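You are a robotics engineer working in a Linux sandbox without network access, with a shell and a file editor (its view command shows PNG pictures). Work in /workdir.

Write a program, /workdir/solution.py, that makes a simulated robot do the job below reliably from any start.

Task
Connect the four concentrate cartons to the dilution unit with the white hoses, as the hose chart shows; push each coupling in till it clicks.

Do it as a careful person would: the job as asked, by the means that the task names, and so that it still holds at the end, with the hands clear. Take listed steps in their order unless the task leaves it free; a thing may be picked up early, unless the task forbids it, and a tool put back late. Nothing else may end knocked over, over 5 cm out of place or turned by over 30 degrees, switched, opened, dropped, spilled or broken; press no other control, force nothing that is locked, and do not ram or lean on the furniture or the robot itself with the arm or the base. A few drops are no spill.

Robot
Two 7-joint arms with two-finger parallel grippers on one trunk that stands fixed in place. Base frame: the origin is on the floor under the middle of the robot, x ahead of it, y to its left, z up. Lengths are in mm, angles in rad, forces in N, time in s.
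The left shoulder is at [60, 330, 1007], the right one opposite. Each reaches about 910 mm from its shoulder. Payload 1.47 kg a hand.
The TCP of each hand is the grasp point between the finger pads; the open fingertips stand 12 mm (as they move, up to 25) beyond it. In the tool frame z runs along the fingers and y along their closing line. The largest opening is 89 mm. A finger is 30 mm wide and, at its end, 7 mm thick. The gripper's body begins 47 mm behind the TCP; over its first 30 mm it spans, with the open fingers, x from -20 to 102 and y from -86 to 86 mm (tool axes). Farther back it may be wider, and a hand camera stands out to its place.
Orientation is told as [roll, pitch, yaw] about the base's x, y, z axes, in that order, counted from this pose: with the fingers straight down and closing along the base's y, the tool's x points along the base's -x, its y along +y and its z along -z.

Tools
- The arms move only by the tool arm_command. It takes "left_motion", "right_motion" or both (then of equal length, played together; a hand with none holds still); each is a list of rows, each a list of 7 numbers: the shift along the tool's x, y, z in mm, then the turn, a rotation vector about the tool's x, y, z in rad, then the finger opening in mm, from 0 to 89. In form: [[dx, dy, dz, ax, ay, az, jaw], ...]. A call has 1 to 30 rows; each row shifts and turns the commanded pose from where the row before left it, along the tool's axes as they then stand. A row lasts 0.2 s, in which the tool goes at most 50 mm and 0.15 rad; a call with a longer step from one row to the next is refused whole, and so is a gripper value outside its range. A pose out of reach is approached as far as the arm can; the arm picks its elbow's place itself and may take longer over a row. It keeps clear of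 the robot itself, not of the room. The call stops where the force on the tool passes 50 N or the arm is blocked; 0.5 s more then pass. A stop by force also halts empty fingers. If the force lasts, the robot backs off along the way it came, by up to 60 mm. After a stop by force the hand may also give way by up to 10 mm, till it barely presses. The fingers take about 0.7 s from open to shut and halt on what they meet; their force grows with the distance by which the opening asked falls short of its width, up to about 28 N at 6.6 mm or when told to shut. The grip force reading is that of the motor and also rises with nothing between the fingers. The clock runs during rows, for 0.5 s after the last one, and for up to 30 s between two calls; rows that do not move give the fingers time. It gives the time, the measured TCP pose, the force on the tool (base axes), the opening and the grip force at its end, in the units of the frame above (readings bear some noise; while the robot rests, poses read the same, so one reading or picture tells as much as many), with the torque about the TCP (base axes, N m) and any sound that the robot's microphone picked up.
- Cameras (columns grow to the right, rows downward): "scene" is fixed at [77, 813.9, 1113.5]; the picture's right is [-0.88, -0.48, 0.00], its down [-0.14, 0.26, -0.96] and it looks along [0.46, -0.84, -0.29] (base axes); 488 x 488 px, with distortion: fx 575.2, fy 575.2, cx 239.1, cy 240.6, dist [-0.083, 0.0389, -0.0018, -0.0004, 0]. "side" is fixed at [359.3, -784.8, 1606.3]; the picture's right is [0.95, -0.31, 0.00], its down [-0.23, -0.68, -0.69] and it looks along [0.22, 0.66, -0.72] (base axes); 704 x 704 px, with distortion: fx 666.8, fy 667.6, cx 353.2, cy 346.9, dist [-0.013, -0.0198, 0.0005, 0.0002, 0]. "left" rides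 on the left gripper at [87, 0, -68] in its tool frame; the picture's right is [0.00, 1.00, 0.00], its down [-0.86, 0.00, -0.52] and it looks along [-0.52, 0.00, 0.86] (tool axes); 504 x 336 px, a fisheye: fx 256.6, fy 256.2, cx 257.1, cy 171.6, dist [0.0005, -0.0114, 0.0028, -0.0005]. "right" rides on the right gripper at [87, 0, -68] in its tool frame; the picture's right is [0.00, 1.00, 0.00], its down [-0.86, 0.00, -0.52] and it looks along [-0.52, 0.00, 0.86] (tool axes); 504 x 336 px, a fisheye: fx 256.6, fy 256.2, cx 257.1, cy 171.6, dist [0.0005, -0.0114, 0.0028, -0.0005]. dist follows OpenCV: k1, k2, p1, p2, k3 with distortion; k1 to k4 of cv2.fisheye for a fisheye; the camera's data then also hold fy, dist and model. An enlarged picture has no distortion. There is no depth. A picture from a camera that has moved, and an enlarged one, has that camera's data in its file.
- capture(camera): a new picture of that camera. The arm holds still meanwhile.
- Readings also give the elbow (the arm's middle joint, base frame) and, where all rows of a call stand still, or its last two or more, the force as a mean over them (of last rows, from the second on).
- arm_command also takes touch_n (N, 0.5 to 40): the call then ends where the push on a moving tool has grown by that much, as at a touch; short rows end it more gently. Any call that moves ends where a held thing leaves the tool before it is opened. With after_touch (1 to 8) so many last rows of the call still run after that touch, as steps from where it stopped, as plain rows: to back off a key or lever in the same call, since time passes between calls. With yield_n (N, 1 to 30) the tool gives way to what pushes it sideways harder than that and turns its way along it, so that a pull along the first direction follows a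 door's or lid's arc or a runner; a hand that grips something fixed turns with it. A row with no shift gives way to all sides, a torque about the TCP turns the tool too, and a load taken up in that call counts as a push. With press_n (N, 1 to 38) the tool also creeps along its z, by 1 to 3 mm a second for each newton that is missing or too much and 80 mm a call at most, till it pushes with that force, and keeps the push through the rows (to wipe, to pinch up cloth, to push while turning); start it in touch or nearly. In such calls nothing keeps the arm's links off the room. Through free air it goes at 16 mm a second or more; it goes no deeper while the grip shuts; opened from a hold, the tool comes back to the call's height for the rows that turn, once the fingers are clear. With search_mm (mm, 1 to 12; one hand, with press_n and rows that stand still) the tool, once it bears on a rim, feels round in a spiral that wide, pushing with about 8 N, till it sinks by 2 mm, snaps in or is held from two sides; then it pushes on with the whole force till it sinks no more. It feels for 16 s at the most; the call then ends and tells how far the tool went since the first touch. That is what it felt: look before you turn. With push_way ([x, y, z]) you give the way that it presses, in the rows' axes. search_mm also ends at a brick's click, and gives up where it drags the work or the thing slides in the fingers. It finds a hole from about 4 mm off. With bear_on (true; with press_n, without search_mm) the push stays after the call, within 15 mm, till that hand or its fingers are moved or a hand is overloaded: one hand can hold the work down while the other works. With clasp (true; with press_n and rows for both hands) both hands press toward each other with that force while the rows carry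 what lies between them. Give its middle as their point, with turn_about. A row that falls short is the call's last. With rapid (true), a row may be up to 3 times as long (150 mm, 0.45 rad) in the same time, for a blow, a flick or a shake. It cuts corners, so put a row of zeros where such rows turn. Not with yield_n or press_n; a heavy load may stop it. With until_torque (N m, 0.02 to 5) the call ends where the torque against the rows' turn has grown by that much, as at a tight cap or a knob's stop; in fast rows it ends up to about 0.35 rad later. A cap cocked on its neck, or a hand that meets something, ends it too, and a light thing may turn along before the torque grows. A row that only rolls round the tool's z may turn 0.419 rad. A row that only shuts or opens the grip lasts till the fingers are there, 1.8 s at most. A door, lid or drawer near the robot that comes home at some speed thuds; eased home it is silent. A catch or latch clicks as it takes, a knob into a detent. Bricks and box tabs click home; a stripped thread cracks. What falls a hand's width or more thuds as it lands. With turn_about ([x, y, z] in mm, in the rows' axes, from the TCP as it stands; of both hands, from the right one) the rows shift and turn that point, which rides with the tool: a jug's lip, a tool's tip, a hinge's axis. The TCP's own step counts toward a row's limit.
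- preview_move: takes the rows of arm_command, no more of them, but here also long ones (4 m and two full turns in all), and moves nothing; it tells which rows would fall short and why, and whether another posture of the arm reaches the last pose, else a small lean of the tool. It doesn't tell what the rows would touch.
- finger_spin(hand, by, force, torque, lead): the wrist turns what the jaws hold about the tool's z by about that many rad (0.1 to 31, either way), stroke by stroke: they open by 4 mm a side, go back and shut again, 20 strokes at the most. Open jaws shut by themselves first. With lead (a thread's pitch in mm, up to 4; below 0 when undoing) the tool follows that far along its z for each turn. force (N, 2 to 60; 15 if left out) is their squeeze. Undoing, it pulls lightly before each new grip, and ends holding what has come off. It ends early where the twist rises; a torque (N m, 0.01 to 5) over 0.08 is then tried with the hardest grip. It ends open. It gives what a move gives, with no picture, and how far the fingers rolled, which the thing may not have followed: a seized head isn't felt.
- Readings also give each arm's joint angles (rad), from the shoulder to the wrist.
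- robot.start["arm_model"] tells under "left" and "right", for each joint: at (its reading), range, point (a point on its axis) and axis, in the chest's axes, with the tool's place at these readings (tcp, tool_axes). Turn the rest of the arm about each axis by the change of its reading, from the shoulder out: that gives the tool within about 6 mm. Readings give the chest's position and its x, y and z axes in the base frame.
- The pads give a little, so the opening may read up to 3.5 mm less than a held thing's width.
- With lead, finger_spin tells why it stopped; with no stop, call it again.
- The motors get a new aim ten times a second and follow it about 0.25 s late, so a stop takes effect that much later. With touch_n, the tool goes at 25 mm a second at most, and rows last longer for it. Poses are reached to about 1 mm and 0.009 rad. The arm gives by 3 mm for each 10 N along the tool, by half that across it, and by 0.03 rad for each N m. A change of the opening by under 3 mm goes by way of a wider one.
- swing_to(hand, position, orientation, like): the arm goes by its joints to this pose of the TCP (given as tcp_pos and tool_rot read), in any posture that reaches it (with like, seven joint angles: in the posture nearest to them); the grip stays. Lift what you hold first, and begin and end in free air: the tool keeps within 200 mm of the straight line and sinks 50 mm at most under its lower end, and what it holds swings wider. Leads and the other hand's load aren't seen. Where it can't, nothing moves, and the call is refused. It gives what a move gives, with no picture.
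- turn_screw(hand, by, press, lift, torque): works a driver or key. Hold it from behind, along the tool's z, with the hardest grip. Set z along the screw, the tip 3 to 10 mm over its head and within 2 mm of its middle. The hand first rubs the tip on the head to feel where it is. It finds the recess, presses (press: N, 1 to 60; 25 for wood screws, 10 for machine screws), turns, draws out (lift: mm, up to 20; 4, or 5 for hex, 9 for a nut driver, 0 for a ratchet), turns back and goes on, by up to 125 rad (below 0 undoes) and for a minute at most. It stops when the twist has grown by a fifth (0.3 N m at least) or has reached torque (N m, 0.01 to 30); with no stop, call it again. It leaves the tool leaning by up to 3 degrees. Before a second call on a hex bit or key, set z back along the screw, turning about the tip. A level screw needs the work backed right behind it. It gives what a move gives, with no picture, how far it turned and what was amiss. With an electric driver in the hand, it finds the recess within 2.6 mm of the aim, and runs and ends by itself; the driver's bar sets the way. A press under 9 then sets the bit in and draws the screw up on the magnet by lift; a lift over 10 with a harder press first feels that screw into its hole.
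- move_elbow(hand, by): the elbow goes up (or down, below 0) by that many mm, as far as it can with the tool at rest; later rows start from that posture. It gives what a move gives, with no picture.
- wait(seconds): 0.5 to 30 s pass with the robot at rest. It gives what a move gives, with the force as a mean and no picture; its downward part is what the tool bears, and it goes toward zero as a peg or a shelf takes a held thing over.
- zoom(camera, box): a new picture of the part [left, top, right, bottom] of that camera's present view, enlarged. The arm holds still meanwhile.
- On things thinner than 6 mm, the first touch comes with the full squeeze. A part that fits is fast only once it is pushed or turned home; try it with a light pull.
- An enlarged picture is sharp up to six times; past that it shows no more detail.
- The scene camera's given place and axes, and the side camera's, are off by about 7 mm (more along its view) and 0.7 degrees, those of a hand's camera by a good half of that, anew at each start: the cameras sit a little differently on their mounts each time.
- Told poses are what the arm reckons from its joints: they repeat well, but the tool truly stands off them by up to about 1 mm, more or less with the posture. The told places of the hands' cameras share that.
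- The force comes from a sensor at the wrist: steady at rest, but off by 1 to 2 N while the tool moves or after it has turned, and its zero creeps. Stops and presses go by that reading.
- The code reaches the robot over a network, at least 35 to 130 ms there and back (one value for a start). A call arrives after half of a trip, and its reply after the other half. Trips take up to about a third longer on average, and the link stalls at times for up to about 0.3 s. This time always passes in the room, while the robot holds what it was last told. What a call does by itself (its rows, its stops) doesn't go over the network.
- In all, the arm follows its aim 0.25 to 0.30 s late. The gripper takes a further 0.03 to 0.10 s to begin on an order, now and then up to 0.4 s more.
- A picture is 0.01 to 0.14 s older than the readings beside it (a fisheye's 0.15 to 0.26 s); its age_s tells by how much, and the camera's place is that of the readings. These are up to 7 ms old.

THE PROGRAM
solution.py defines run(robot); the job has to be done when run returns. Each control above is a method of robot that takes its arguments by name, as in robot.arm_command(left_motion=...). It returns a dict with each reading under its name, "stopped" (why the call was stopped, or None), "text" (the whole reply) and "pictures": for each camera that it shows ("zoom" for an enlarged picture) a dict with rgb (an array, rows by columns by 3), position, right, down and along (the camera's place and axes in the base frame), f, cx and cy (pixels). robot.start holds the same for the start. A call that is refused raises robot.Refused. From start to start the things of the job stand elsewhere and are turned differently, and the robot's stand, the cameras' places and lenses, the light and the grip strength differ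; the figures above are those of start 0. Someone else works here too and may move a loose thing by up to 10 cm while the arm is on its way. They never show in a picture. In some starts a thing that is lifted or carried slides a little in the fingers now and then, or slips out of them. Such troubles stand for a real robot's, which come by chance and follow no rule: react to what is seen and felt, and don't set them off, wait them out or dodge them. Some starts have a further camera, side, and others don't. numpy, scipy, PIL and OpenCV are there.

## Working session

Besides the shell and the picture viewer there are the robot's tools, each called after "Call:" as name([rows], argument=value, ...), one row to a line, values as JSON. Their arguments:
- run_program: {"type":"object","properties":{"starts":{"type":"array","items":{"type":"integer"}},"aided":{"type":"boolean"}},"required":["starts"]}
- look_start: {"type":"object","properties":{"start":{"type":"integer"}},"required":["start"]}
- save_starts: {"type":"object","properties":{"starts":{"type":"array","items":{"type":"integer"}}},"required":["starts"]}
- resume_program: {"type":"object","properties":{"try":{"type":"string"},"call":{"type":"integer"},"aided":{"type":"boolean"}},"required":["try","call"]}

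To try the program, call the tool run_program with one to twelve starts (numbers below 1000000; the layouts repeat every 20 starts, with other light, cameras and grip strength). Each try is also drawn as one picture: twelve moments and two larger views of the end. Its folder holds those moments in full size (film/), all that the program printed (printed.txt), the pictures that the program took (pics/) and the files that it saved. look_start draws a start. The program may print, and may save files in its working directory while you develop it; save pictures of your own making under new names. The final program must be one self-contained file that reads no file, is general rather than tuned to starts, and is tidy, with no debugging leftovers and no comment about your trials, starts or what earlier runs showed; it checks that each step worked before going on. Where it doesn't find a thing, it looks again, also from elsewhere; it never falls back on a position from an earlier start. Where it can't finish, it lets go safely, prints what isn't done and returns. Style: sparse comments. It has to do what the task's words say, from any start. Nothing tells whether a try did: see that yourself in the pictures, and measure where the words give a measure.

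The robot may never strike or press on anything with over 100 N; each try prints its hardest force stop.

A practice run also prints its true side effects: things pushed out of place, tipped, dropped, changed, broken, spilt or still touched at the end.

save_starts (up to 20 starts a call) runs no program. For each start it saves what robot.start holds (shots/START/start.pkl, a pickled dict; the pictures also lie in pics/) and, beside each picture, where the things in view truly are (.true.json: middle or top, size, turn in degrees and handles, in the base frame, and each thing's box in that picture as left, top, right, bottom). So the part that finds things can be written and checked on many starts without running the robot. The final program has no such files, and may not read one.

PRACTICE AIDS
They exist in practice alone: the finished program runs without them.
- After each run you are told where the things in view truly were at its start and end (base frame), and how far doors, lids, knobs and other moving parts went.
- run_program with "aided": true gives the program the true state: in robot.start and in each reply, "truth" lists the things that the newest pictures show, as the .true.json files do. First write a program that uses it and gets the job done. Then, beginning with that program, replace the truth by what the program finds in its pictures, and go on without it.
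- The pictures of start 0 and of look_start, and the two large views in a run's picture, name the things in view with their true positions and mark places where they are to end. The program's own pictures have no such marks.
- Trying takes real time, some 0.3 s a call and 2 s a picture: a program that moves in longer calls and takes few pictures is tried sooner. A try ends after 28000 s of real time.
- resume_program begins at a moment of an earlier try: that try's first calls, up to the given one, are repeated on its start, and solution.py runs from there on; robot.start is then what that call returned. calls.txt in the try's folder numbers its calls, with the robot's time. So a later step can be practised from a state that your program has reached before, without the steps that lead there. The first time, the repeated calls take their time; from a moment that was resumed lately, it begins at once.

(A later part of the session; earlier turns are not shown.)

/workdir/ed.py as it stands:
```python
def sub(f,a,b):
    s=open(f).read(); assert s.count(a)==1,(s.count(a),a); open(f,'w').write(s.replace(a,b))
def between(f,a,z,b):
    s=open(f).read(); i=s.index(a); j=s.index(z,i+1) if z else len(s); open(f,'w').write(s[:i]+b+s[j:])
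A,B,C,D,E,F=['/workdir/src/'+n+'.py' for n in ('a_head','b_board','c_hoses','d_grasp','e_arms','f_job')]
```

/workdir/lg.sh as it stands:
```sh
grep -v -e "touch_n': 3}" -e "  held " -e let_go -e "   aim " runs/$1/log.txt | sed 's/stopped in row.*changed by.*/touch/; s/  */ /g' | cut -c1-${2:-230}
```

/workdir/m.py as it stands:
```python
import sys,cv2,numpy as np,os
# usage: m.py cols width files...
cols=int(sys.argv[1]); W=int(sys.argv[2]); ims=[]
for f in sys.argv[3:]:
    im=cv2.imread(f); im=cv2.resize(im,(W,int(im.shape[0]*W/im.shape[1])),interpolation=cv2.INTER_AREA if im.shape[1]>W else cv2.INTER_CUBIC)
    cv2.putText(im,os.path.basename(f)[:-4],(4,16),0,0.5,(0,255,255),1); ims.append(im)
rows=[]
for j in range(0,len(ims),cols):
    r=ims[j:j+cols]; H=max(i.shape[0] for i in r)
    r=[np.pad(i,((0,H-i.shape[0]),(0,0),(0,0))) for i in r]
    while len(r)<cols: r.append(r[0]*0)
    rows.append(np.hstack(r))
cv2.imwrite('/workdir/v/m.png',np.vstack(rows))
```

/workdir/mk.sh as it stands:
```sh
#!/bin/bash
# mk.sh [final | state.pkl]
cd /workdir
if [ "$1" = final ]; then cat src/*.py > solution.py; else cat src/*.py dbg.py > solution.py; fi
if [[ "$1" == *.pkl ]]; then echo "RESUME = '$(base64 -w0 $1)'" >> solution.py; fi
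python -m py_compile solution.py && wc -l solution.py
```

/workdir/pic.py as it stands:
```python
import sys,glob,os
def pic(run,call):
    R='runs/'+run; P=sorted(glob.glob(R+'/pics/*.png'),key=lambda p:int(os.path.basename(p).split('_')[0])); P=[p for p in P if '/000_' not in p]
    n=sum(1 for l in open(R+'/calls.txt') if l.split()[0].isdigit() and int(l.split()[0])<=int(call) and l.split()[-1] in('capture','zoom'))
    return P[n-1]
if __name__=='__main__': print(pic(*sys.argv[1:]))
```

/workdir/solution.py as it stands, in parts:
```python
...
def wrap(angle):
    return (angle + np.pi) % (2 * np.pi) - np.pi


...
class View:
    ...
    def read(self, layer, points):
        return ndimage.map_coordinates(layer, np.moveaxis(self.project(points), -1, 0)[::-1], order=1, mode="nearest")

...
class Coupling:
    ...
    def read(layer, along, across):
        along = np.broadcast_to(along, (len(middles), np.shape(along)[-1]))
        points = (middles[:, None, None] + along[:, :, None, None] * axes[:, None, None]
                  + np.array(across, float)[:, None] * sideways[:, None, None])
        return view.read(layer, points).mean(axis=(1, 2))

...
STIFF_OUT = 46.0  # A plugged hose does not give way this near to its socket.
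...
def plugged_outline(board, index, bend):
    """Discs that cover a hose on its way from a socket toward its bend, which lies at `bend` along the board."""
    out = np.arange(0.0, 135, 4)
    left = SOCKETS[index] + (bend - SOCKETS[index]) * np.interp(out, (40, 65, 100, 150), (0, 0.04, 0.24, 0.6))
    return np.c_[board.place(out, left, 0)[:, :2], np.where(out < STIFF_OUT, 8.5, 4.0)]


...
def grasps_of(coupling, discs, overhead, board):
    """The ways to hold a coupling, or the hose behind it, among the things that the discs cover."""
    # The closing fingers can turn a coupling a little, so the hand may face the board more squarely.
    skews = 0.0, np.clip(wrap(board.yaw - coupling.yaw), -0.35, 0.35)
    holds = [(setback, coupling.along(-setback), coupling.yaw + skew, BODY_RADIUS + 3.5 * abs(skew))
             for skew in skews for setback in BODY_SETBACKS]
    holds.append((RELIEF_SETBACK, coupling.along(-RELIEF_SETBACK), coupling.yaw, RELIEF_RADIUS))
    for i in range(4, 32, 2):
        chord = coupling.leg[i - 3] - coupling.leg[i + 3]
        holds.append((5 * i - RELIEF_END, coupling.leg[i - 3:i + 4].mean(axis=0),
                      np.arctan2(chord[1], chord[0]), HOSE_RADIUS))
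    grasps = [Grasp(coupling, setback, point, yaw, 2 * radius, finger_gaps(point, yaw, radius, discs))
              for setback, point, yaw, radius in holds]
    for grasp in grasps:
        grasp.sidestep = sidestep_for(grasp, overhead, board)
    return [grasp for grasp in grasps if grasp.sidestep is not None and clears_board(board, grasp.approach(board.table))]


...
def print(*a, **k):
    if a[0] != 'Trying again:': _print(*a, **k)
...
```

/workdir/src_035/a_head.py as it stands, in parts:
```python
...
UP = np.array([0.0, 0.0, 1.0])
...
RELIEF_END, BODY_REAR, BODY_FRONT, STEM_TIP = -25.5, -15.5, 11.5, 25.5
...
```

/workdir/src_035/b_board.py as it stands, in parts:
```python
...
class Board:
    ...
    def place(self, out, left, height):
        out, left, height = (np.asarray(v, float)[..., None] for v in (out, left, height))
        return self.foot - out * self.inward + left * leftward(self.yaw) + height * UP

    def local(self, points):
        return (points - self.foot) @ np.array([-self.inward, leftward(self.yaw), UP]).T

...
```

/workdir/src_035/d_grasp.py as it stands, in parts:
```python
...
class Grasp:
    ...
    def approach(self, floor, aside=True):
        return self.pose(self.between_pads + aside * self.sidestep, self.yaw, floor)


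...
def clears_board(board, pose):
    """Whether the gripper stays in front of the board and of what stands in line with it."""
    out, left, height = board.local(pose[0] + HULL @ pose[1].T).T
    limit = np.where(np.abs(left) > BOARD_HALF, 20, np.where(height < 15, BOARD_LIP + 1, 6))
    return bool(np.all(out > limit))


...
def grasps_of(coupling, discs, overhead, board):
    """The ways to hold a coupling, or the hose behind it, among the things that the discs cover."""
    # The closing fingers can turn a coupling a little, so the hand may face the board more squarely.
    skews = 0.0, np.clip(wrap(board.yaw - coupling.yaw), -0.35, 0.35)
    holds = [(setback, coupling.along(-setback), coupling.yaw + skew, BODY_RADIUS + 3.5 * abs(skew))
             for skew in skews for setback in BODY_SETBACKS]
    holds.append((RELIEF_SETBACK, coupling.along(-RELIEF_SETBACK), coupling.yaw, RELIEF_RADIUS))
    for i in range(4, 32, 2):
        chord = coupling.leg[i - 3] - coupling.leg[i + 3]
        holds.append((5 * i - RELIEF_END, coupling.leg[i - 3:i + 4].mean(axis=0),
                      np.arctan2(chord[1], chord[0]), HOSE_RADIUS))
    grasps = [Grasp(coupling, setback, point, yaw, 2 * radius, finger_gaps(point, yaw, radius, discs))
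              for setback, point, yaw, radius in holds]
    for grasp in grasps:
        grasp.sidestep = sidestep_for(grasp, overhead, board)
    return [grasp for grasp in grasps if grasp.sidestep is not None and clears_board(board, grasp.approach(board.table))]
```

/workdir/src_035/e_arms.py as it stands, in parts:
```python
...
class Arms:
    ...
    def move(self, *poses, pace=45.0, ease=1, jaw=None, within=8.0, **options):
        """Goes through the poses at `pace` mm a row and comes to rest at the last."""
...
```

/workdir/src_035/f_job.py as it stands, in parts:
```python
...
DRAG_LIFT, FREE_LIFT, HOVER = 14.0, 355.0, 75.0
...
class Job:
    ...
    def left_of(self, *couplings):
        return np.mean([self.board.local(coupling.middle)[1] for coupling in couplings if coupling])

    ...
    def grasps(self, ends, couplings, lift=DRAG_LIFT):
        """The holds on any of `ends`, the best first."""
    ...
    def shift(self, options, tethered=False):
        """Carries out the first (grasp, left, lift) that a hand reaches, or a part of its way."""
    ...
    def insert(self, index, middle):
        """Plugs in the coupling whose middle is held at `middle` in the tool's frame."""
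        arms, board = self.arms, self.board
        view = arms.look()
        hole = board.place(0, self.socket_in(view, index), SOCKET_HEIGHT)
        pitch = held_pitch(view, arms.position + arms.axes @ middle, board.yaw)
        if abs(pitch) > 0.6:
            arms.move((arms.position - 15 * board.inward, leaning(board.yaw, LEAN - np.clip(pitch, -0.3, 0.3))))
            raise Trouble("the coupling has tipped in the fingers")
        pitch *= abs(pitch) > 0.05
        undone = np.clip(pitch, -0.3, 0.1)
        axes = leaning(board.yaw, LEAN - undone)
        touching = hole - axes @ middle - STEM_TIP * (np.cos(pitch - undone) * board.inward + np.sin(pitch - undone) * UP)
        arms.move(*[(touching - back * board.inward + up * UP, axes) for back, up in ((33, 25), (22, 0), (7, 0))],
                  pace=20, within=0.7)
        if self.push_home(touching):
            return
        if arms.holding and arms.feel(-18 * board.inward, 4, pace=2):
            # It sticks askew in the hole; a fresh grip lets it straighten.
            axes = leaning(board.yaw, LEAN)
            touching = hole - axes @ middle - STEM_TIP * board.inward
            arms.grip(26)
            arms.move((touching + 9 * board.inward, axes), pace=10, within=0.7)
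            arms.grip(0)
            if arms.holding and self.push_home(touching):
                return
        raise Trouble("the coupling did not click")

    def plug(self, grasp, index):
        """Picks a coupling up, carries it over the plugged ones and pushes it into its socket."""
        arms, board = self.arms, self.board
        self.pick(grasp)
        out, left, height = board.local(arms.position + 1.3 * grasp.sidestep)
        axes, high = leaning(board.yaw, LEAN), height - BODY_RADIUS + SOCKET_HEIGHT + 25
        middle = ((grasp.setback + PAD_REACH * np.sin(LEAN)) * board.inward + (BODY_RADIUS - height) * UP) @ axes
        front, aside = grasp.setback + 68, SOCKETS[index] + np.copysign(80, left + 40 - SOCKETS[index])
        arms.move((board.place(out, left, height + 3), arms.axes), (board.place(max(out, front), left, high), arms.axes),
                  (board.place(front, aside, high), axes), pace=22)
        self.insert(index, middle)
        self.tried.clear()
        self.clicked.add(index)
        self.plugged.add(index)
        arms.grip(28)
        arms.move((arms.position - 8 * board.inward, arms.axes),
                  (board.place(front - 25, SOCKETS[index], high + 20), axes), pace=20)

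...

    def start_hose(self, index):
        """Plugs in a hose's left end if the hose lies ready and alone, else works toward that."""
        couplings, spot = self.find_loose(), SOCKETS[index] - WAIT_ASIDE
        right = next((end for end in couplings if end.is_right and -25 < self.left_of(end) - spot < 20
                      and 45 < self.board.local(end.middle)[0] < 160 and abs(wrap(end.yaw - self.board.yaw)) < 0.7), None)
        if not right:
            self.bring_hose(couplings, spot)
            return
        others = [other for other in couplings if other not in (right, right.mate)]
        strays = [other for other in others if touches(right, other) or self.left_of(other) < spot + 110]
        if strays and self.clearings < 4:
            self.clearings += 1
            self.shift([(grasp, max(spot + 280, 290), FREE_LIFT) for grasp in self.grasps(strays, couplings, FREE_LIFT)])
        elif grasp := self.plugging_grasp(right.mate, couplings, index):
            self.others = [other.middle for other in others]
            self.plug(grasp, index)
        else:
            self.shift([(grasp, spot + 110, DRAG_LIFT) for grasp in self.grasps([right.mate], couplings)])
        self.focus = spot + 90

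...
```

View /workdir/runs/035_start48/film.png

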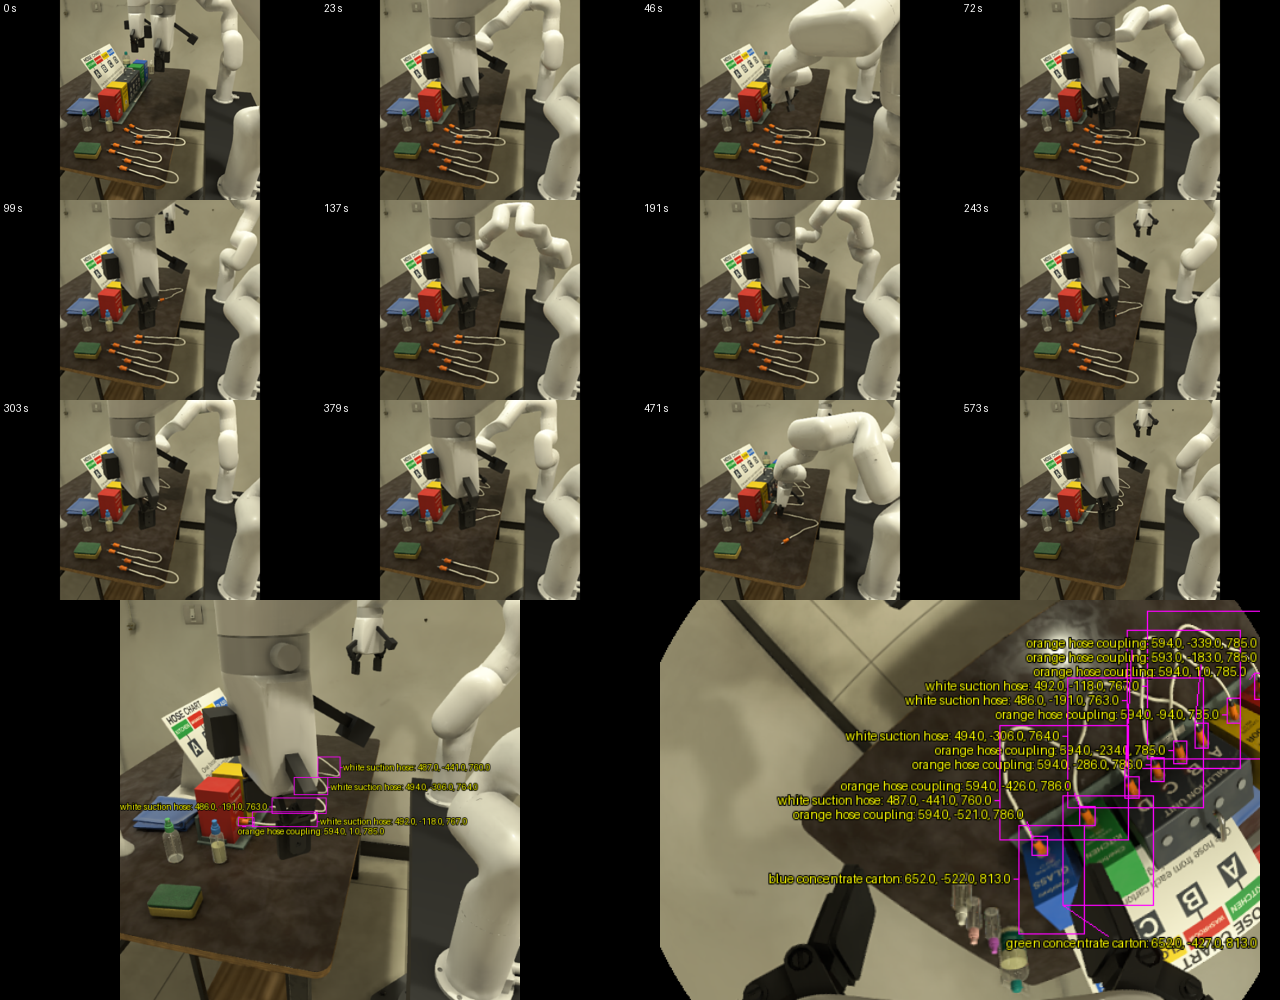

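View /workdir/v/m.png

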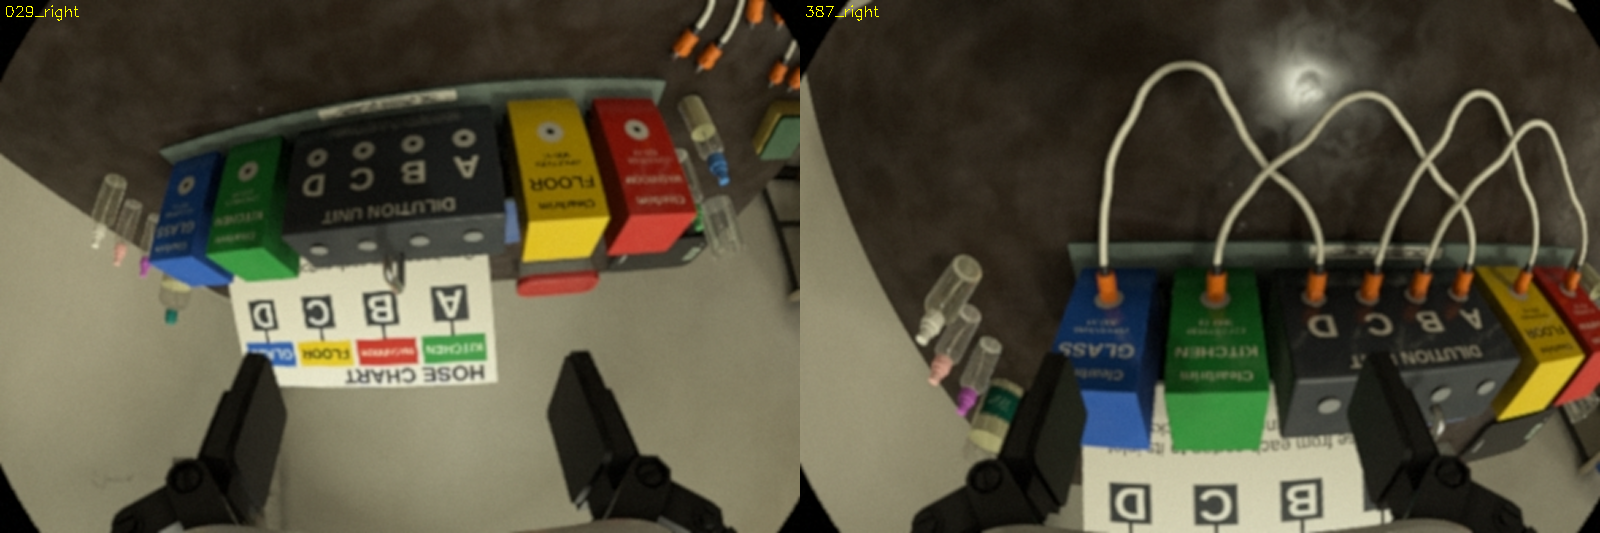

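```bash
cd /workdir && awk -F'[][ ]' '$2>=230 && $2<=425' runs/035_start61/log.txt | grep -e survey -e pick -e '!!' -e shift -e "touch_n': 6" | sed 's/stopped in row.*changed by.*/touch/; s/  */ /g' | cut -c1-150; R=runs/035_start61; python m.py 4 400 $(ls $R/sv_*.png | awk -F'sv_' '$2+0>230 && $2+0<420' | head -8)
```

```text
[237 395s] survey l 343 (89,270,5° 0.80 R) (92,292,19° 0.82 L) (132,543,-27° 0.87 ?) (113,577,-28° 0.86 ?)
[237 395s] shift [(118, 14.0)]
[240 402s] pick r (89,270,5° 0.80 R) 165.5 [6.5 3.7] ss0 
[243 407s] !! aim Trouble('the hose is not where it was')
[250 414s] survey r 343 (89,270,4° 0.74 L) (92,292,19° 0.71 R) (132,543,-27° 0.87 ?) (114,577,-28° 0.87 ?)
[250 414s] shift [(148, 355.0)]
[251 414s] pick r (89,270,4° 0.74 L) 175.5 [1.9 6.5] ss0 
[270 448s] survey r 238 (93,73,-12° 0.86 R) (90,189,15° 0.80 L)
[270 448s] shift [(118, 14.0)]
[271 448s] pick r (93,73,-12° 0.86 R) 13.0 [5. 6.5] ss6 
[276 455s] cmd r {'touch_n': 6} [109.8 77.1 49.7] F [0.0, 0.5, -0.2] w 26.8 None
[277 457s] cmd r {'touch_n': 6} [109.7 77.4 30.9] F [-0.1, -0.2, 0.0] w 26.8 None
[278 459s] cmd r {'touch_n': 6} [109.6 77.4 27.5] F [-0.1, 0.1, 0.3] w 26.8 touch
[290 475s] survey r 207 (85,120,7° 0.84 R) (96,185,11° 0.73 L)
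[291 475s] pick r (96,185,11° 0.73 L) 8.0 [6.5 6.5] ss0 
[315 520s] survey r 146 (44,87,-23° 0.85 ?)
[315 520s] shift [(125, 14.0)]
[316 520s] pick r (44,87,-23° 0.85 ?) 32.0 [6.5 6.5] ss2 
[321 526s] cmd r {'touch_n': 6} [73.7 99.7 47.8] F [0.0, -0.1, 0.1] w 20.4 None
[322 528s] cmd r {'touch_n': 6} [73.7 99.7 27.9] F [0.0, 0.1, -0.2] w 20.4 None
[323 530s] cmd r {'touch_n': 6} [73.4 99.8 24.9] F [-0.2, 0.5, 3.5] w 20.4 None
[336 551s] survey r 146 (41,107,-19° 0.83 ?)
[337 551s] pick r (41,107,-19° 0.83 ?) 8.0 [3.4 6.5] ss0 
[344 562s] !! pick Trouble('the fingers did not get down to the table')
[351 568s] survey r 146 (42,107,-20° 0.82 ?)
[352 568s] pick r (42,107,-20° 0.82 ?) 8.0 [3.5 6.5] ss0 
[359 579s] !! pick Trouble('the fingers did not get down to the table')
[366 586s] survey r 146 (41,108,-19° 0.82 ?)
[366 586s] shift [(127, 14.0)]
[367 586s] pick r (41,108,-19° 0.82 ?) 45.5 [6.5 6.5] ss0 
[387 616s] survey r 146 (48,79,-29° 0.84 ?)
[387 616s] shift [(138, 14.0)]
[388 616s] pick r (48,79,-29° 0.84 ?) 65.5 [6.5 6.5] ss0 
[408 648s] survey r 146 (49,48,143° 0.61 ?)
[413 652s] survey r 14 (48,47,-32° 0.74 ?)
[414 652s] pick r (48,47,-32° 0.74 ?) 8.0 [6.5 1.9] ss6 
[419 659s] cmd r {'touch_n': 6} [59.6 51. 49.7] F [0.3, -1.5, 0.4] w 23.2 None
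[420 660s] cmd r {'touch_n': 6} [58.9 51. 32. ] F [0.6, -2.1, 3.1] w 23.2 None
[421 662s] cmd r {'touch_n': 6} [58.3 51.1 27.7] F [-1.6, -2.2, 7.0] w 23.2 None
```

View /workdir/v/m.png

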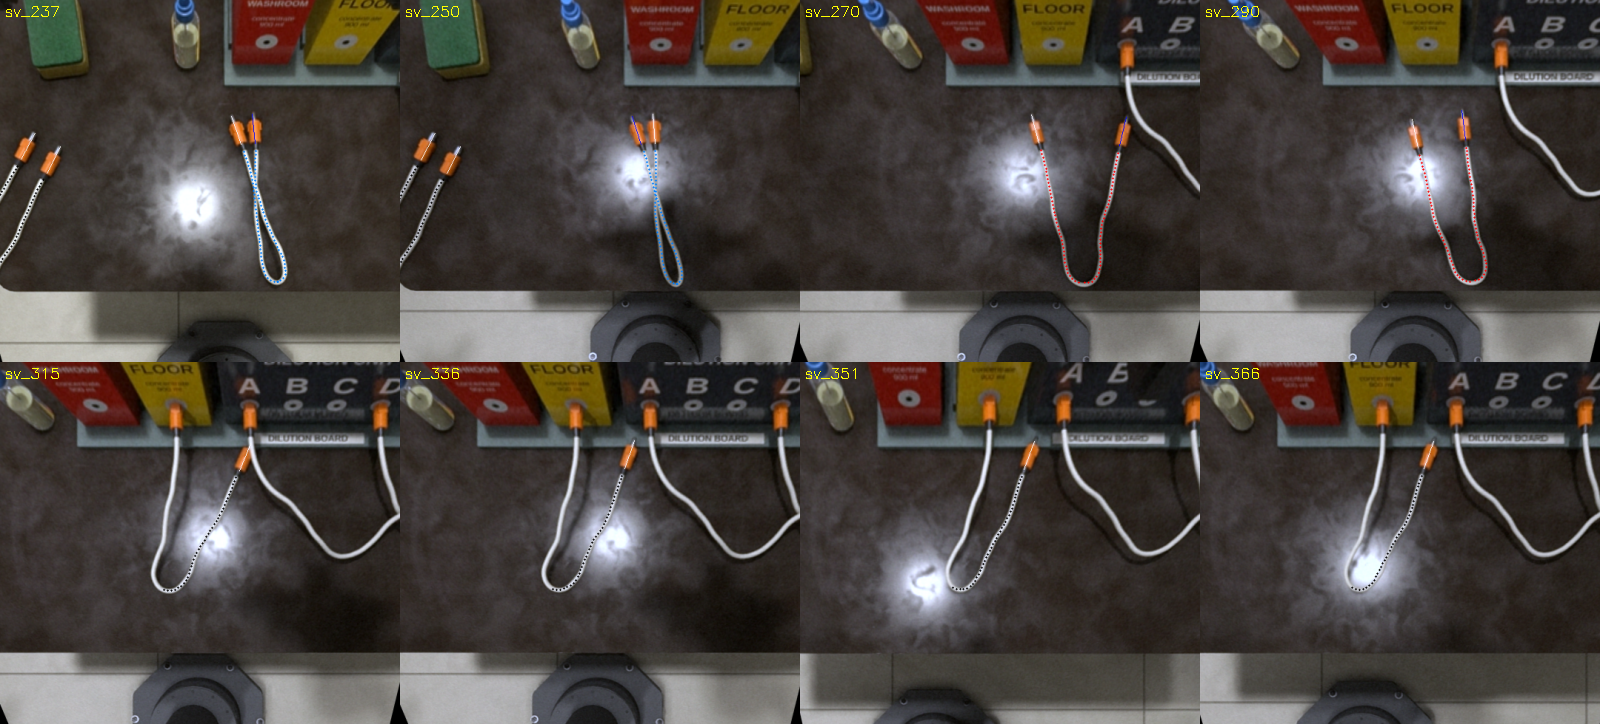

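```bash
cd /workdir && awk -F'[][ ]' '$2>=337 && $2<=360' runs/035_start61/log.txt | sed 's/stopped in row.*changed by.*/touch/; s/  */ /g' | cut -c1-150; python m.py 2 700 $(python pic.py 035_start61 340) $(python pic.py 035_start61 355)
```

```text
[337 551s] plug 4
[337 551s] pick r (41,107,-19° 0.83 ?) 8.0 [3.4 6.5] ss0 
[340 556s] aim [-0.9 0.1 -0. ] 1.1
[342 558s] cmd r {'touch_n': 3} [ 53.5 111.8 37. ] F [-0.3, -0.7, 0.1] w 27.6 touch
[344 562s] !! pick Trouble('the fingers did not get down to the table')
[344 562s] let_go [ 53.1 111.8 49.8] 27.6
[346 564s] STEP (1, 4) [1, 2, 5, 6, 7]
[351 568s] survey r 146 (42,107,-20° 0.82 ?)
[352 568s] plug 4
[352 568s] pick r (42,107,-20° 0.82 ?) 8.0 [3.5 6.5] ss0 
[355 573s] aim [0.4 0. 0. ] 2.3
[357 575s] cmd r {'touch_n': 3} [ 53. 111.1 36.7] F [-0.2, 0.1, -0.1] w 27.6 touch
[359 579s] !! pick Trouble('the fingers did not get down to the table')
[359 579s] let_go [ 54.2 111.9 49. ] 27.6
```

View /workdir/v/m.png

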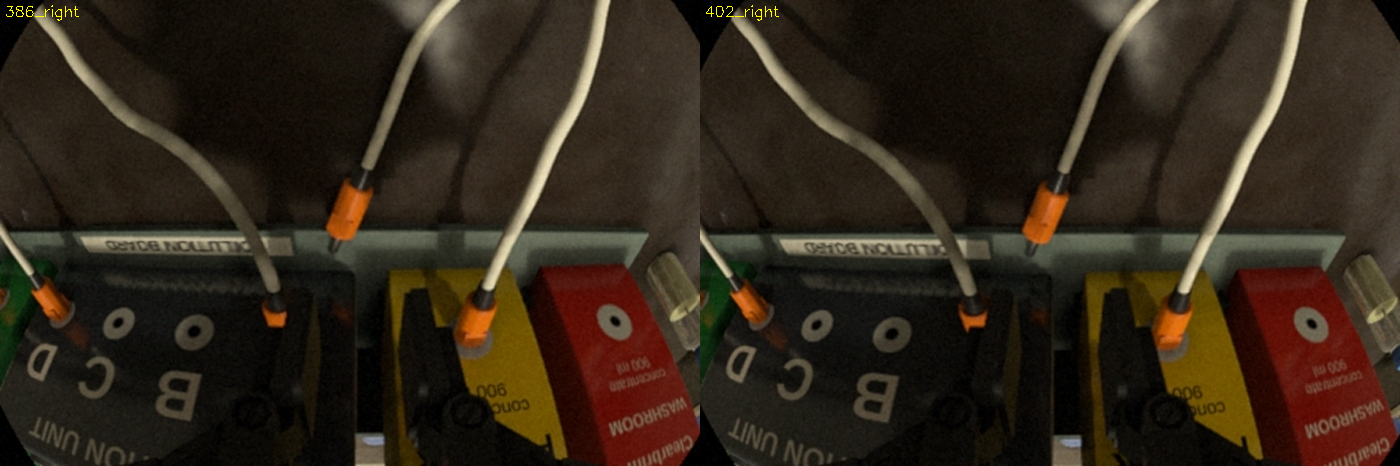

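```bash
cd /workdir && python - <<'E'
from ed import *
between(D,'    # The closing fingers can turn','    holds = [','''    # The closing fingers can turn a coupling a little, which keeps a steeply turned hand off the board.
    turn = wrap(coupling.yaw - board.yaw)
    skews = {0.0, np.clip(np.clip(turn, -0.55, 0.55) - turn, -0.35, 0.35)}
''')
sub(D,'np.where(out < STIFF_OUT, 8.5, 4.0)','np.where(out < STIFF_OUT, 6.5, 4.0)')
E
./mk.sh final; awk 'length>120{print FILENAME": "FNR": "length}' src/*.py; python -m pyflakes solution.py 2>&1 | head; python - <<'E'
import re
s=open('/workdir/solution.py').read()
for n in sorted(set(re.findall(r'def (\w+)',s))|set(re.findall(r'\b[A-Z][A-Z_]{2,}\b',s))):
    if len(re.findall(r'\b'+n+r'\b',s))<2: print('once',n)
E
```

```text
1275 solution.py
src/d_grasp.py: 110: 121
src/f_job.py: 322: 122
src/f_job.py: 346: 121
src/f_job.py: 382: 122
src/f_job.py: 390: 121
python3.13: No module named pyflakes
once INTER_LINEAR
once MORPH_ELLIPSE
once MORPH_TOPHAT
once TM_CCOEFF_NORMED
```

```bash
cd /workdir && python - <<'E'
from ed import *
sub(D,'''    return [grasp for grasp in grasps if grasp.sidestep is not None and clears_board(board, grasp.approach(board.table))]
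''','''    return [grasp for grasp in grasps
            if grasp.sidestep is not None and clears_board(board, grasp.approach(board.table))]
''')
sub(F,'''        touching = hole - axes @ middle - STEM_TIP * (np.cos(pitch - undone) * board.inward + np.sin(pitch - undone) * UP)
''','''        nose = np.cos(pitch - undone) * board.inward + np.sin(pitch - undone) * UP
        touching = hole - axes @ middle - STEM_TIP * nose
''')
sub(F,'''        arms.move((board.place(out, left, height + 3), arms.axes), (board.place(max(out, front), left, high), arms.axes),
''','''        arms.move((board.place(out, left, height + 3), arms.axes),
                  (board.place(max(out, front), left, high), arms.axes),
''')
sub(F,'''        right = next((end for end in couplings if end.is_right and -25 < self.left_of(end) - spot < 20
                      and 45 < self.board.local(end.middle)[0] < 160 and abs(wrap(end.yaw - self.board.yaw)) < 0.7), None)
''','''        right = next((end for end in couplings if end.is_right and self.lies_at(end, spot)), None)
''')
sub(F,'''    def start_hose(self''','''    def lies_at(self, end, spot):
        out, left, _ = self.board.local(end.middle)
        return 45 < out < 160 and -25 < left - spot < 20 and abs(wrap(end.yaw - self.board.yaw)) < 0.7

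    def start_hose(self''')
sub(F,'''            self.shift([(grasp, max(spot + 280, 290), FREE_LIFT) for grasp in self.grasps(strays, couplings, FREE_LIFT)])
''','''            away = max(spot + 280, 290)
            self.shift([(grasp, away, FREE_LIFT) for grasp in self.grasps(strays, couplings, FREE_LIFT)])
''')
E
./mk.sh; awk 'length>120{print FILENAME": "FNR": "length}' src/*.py
```

```text
1373 solution.py
```

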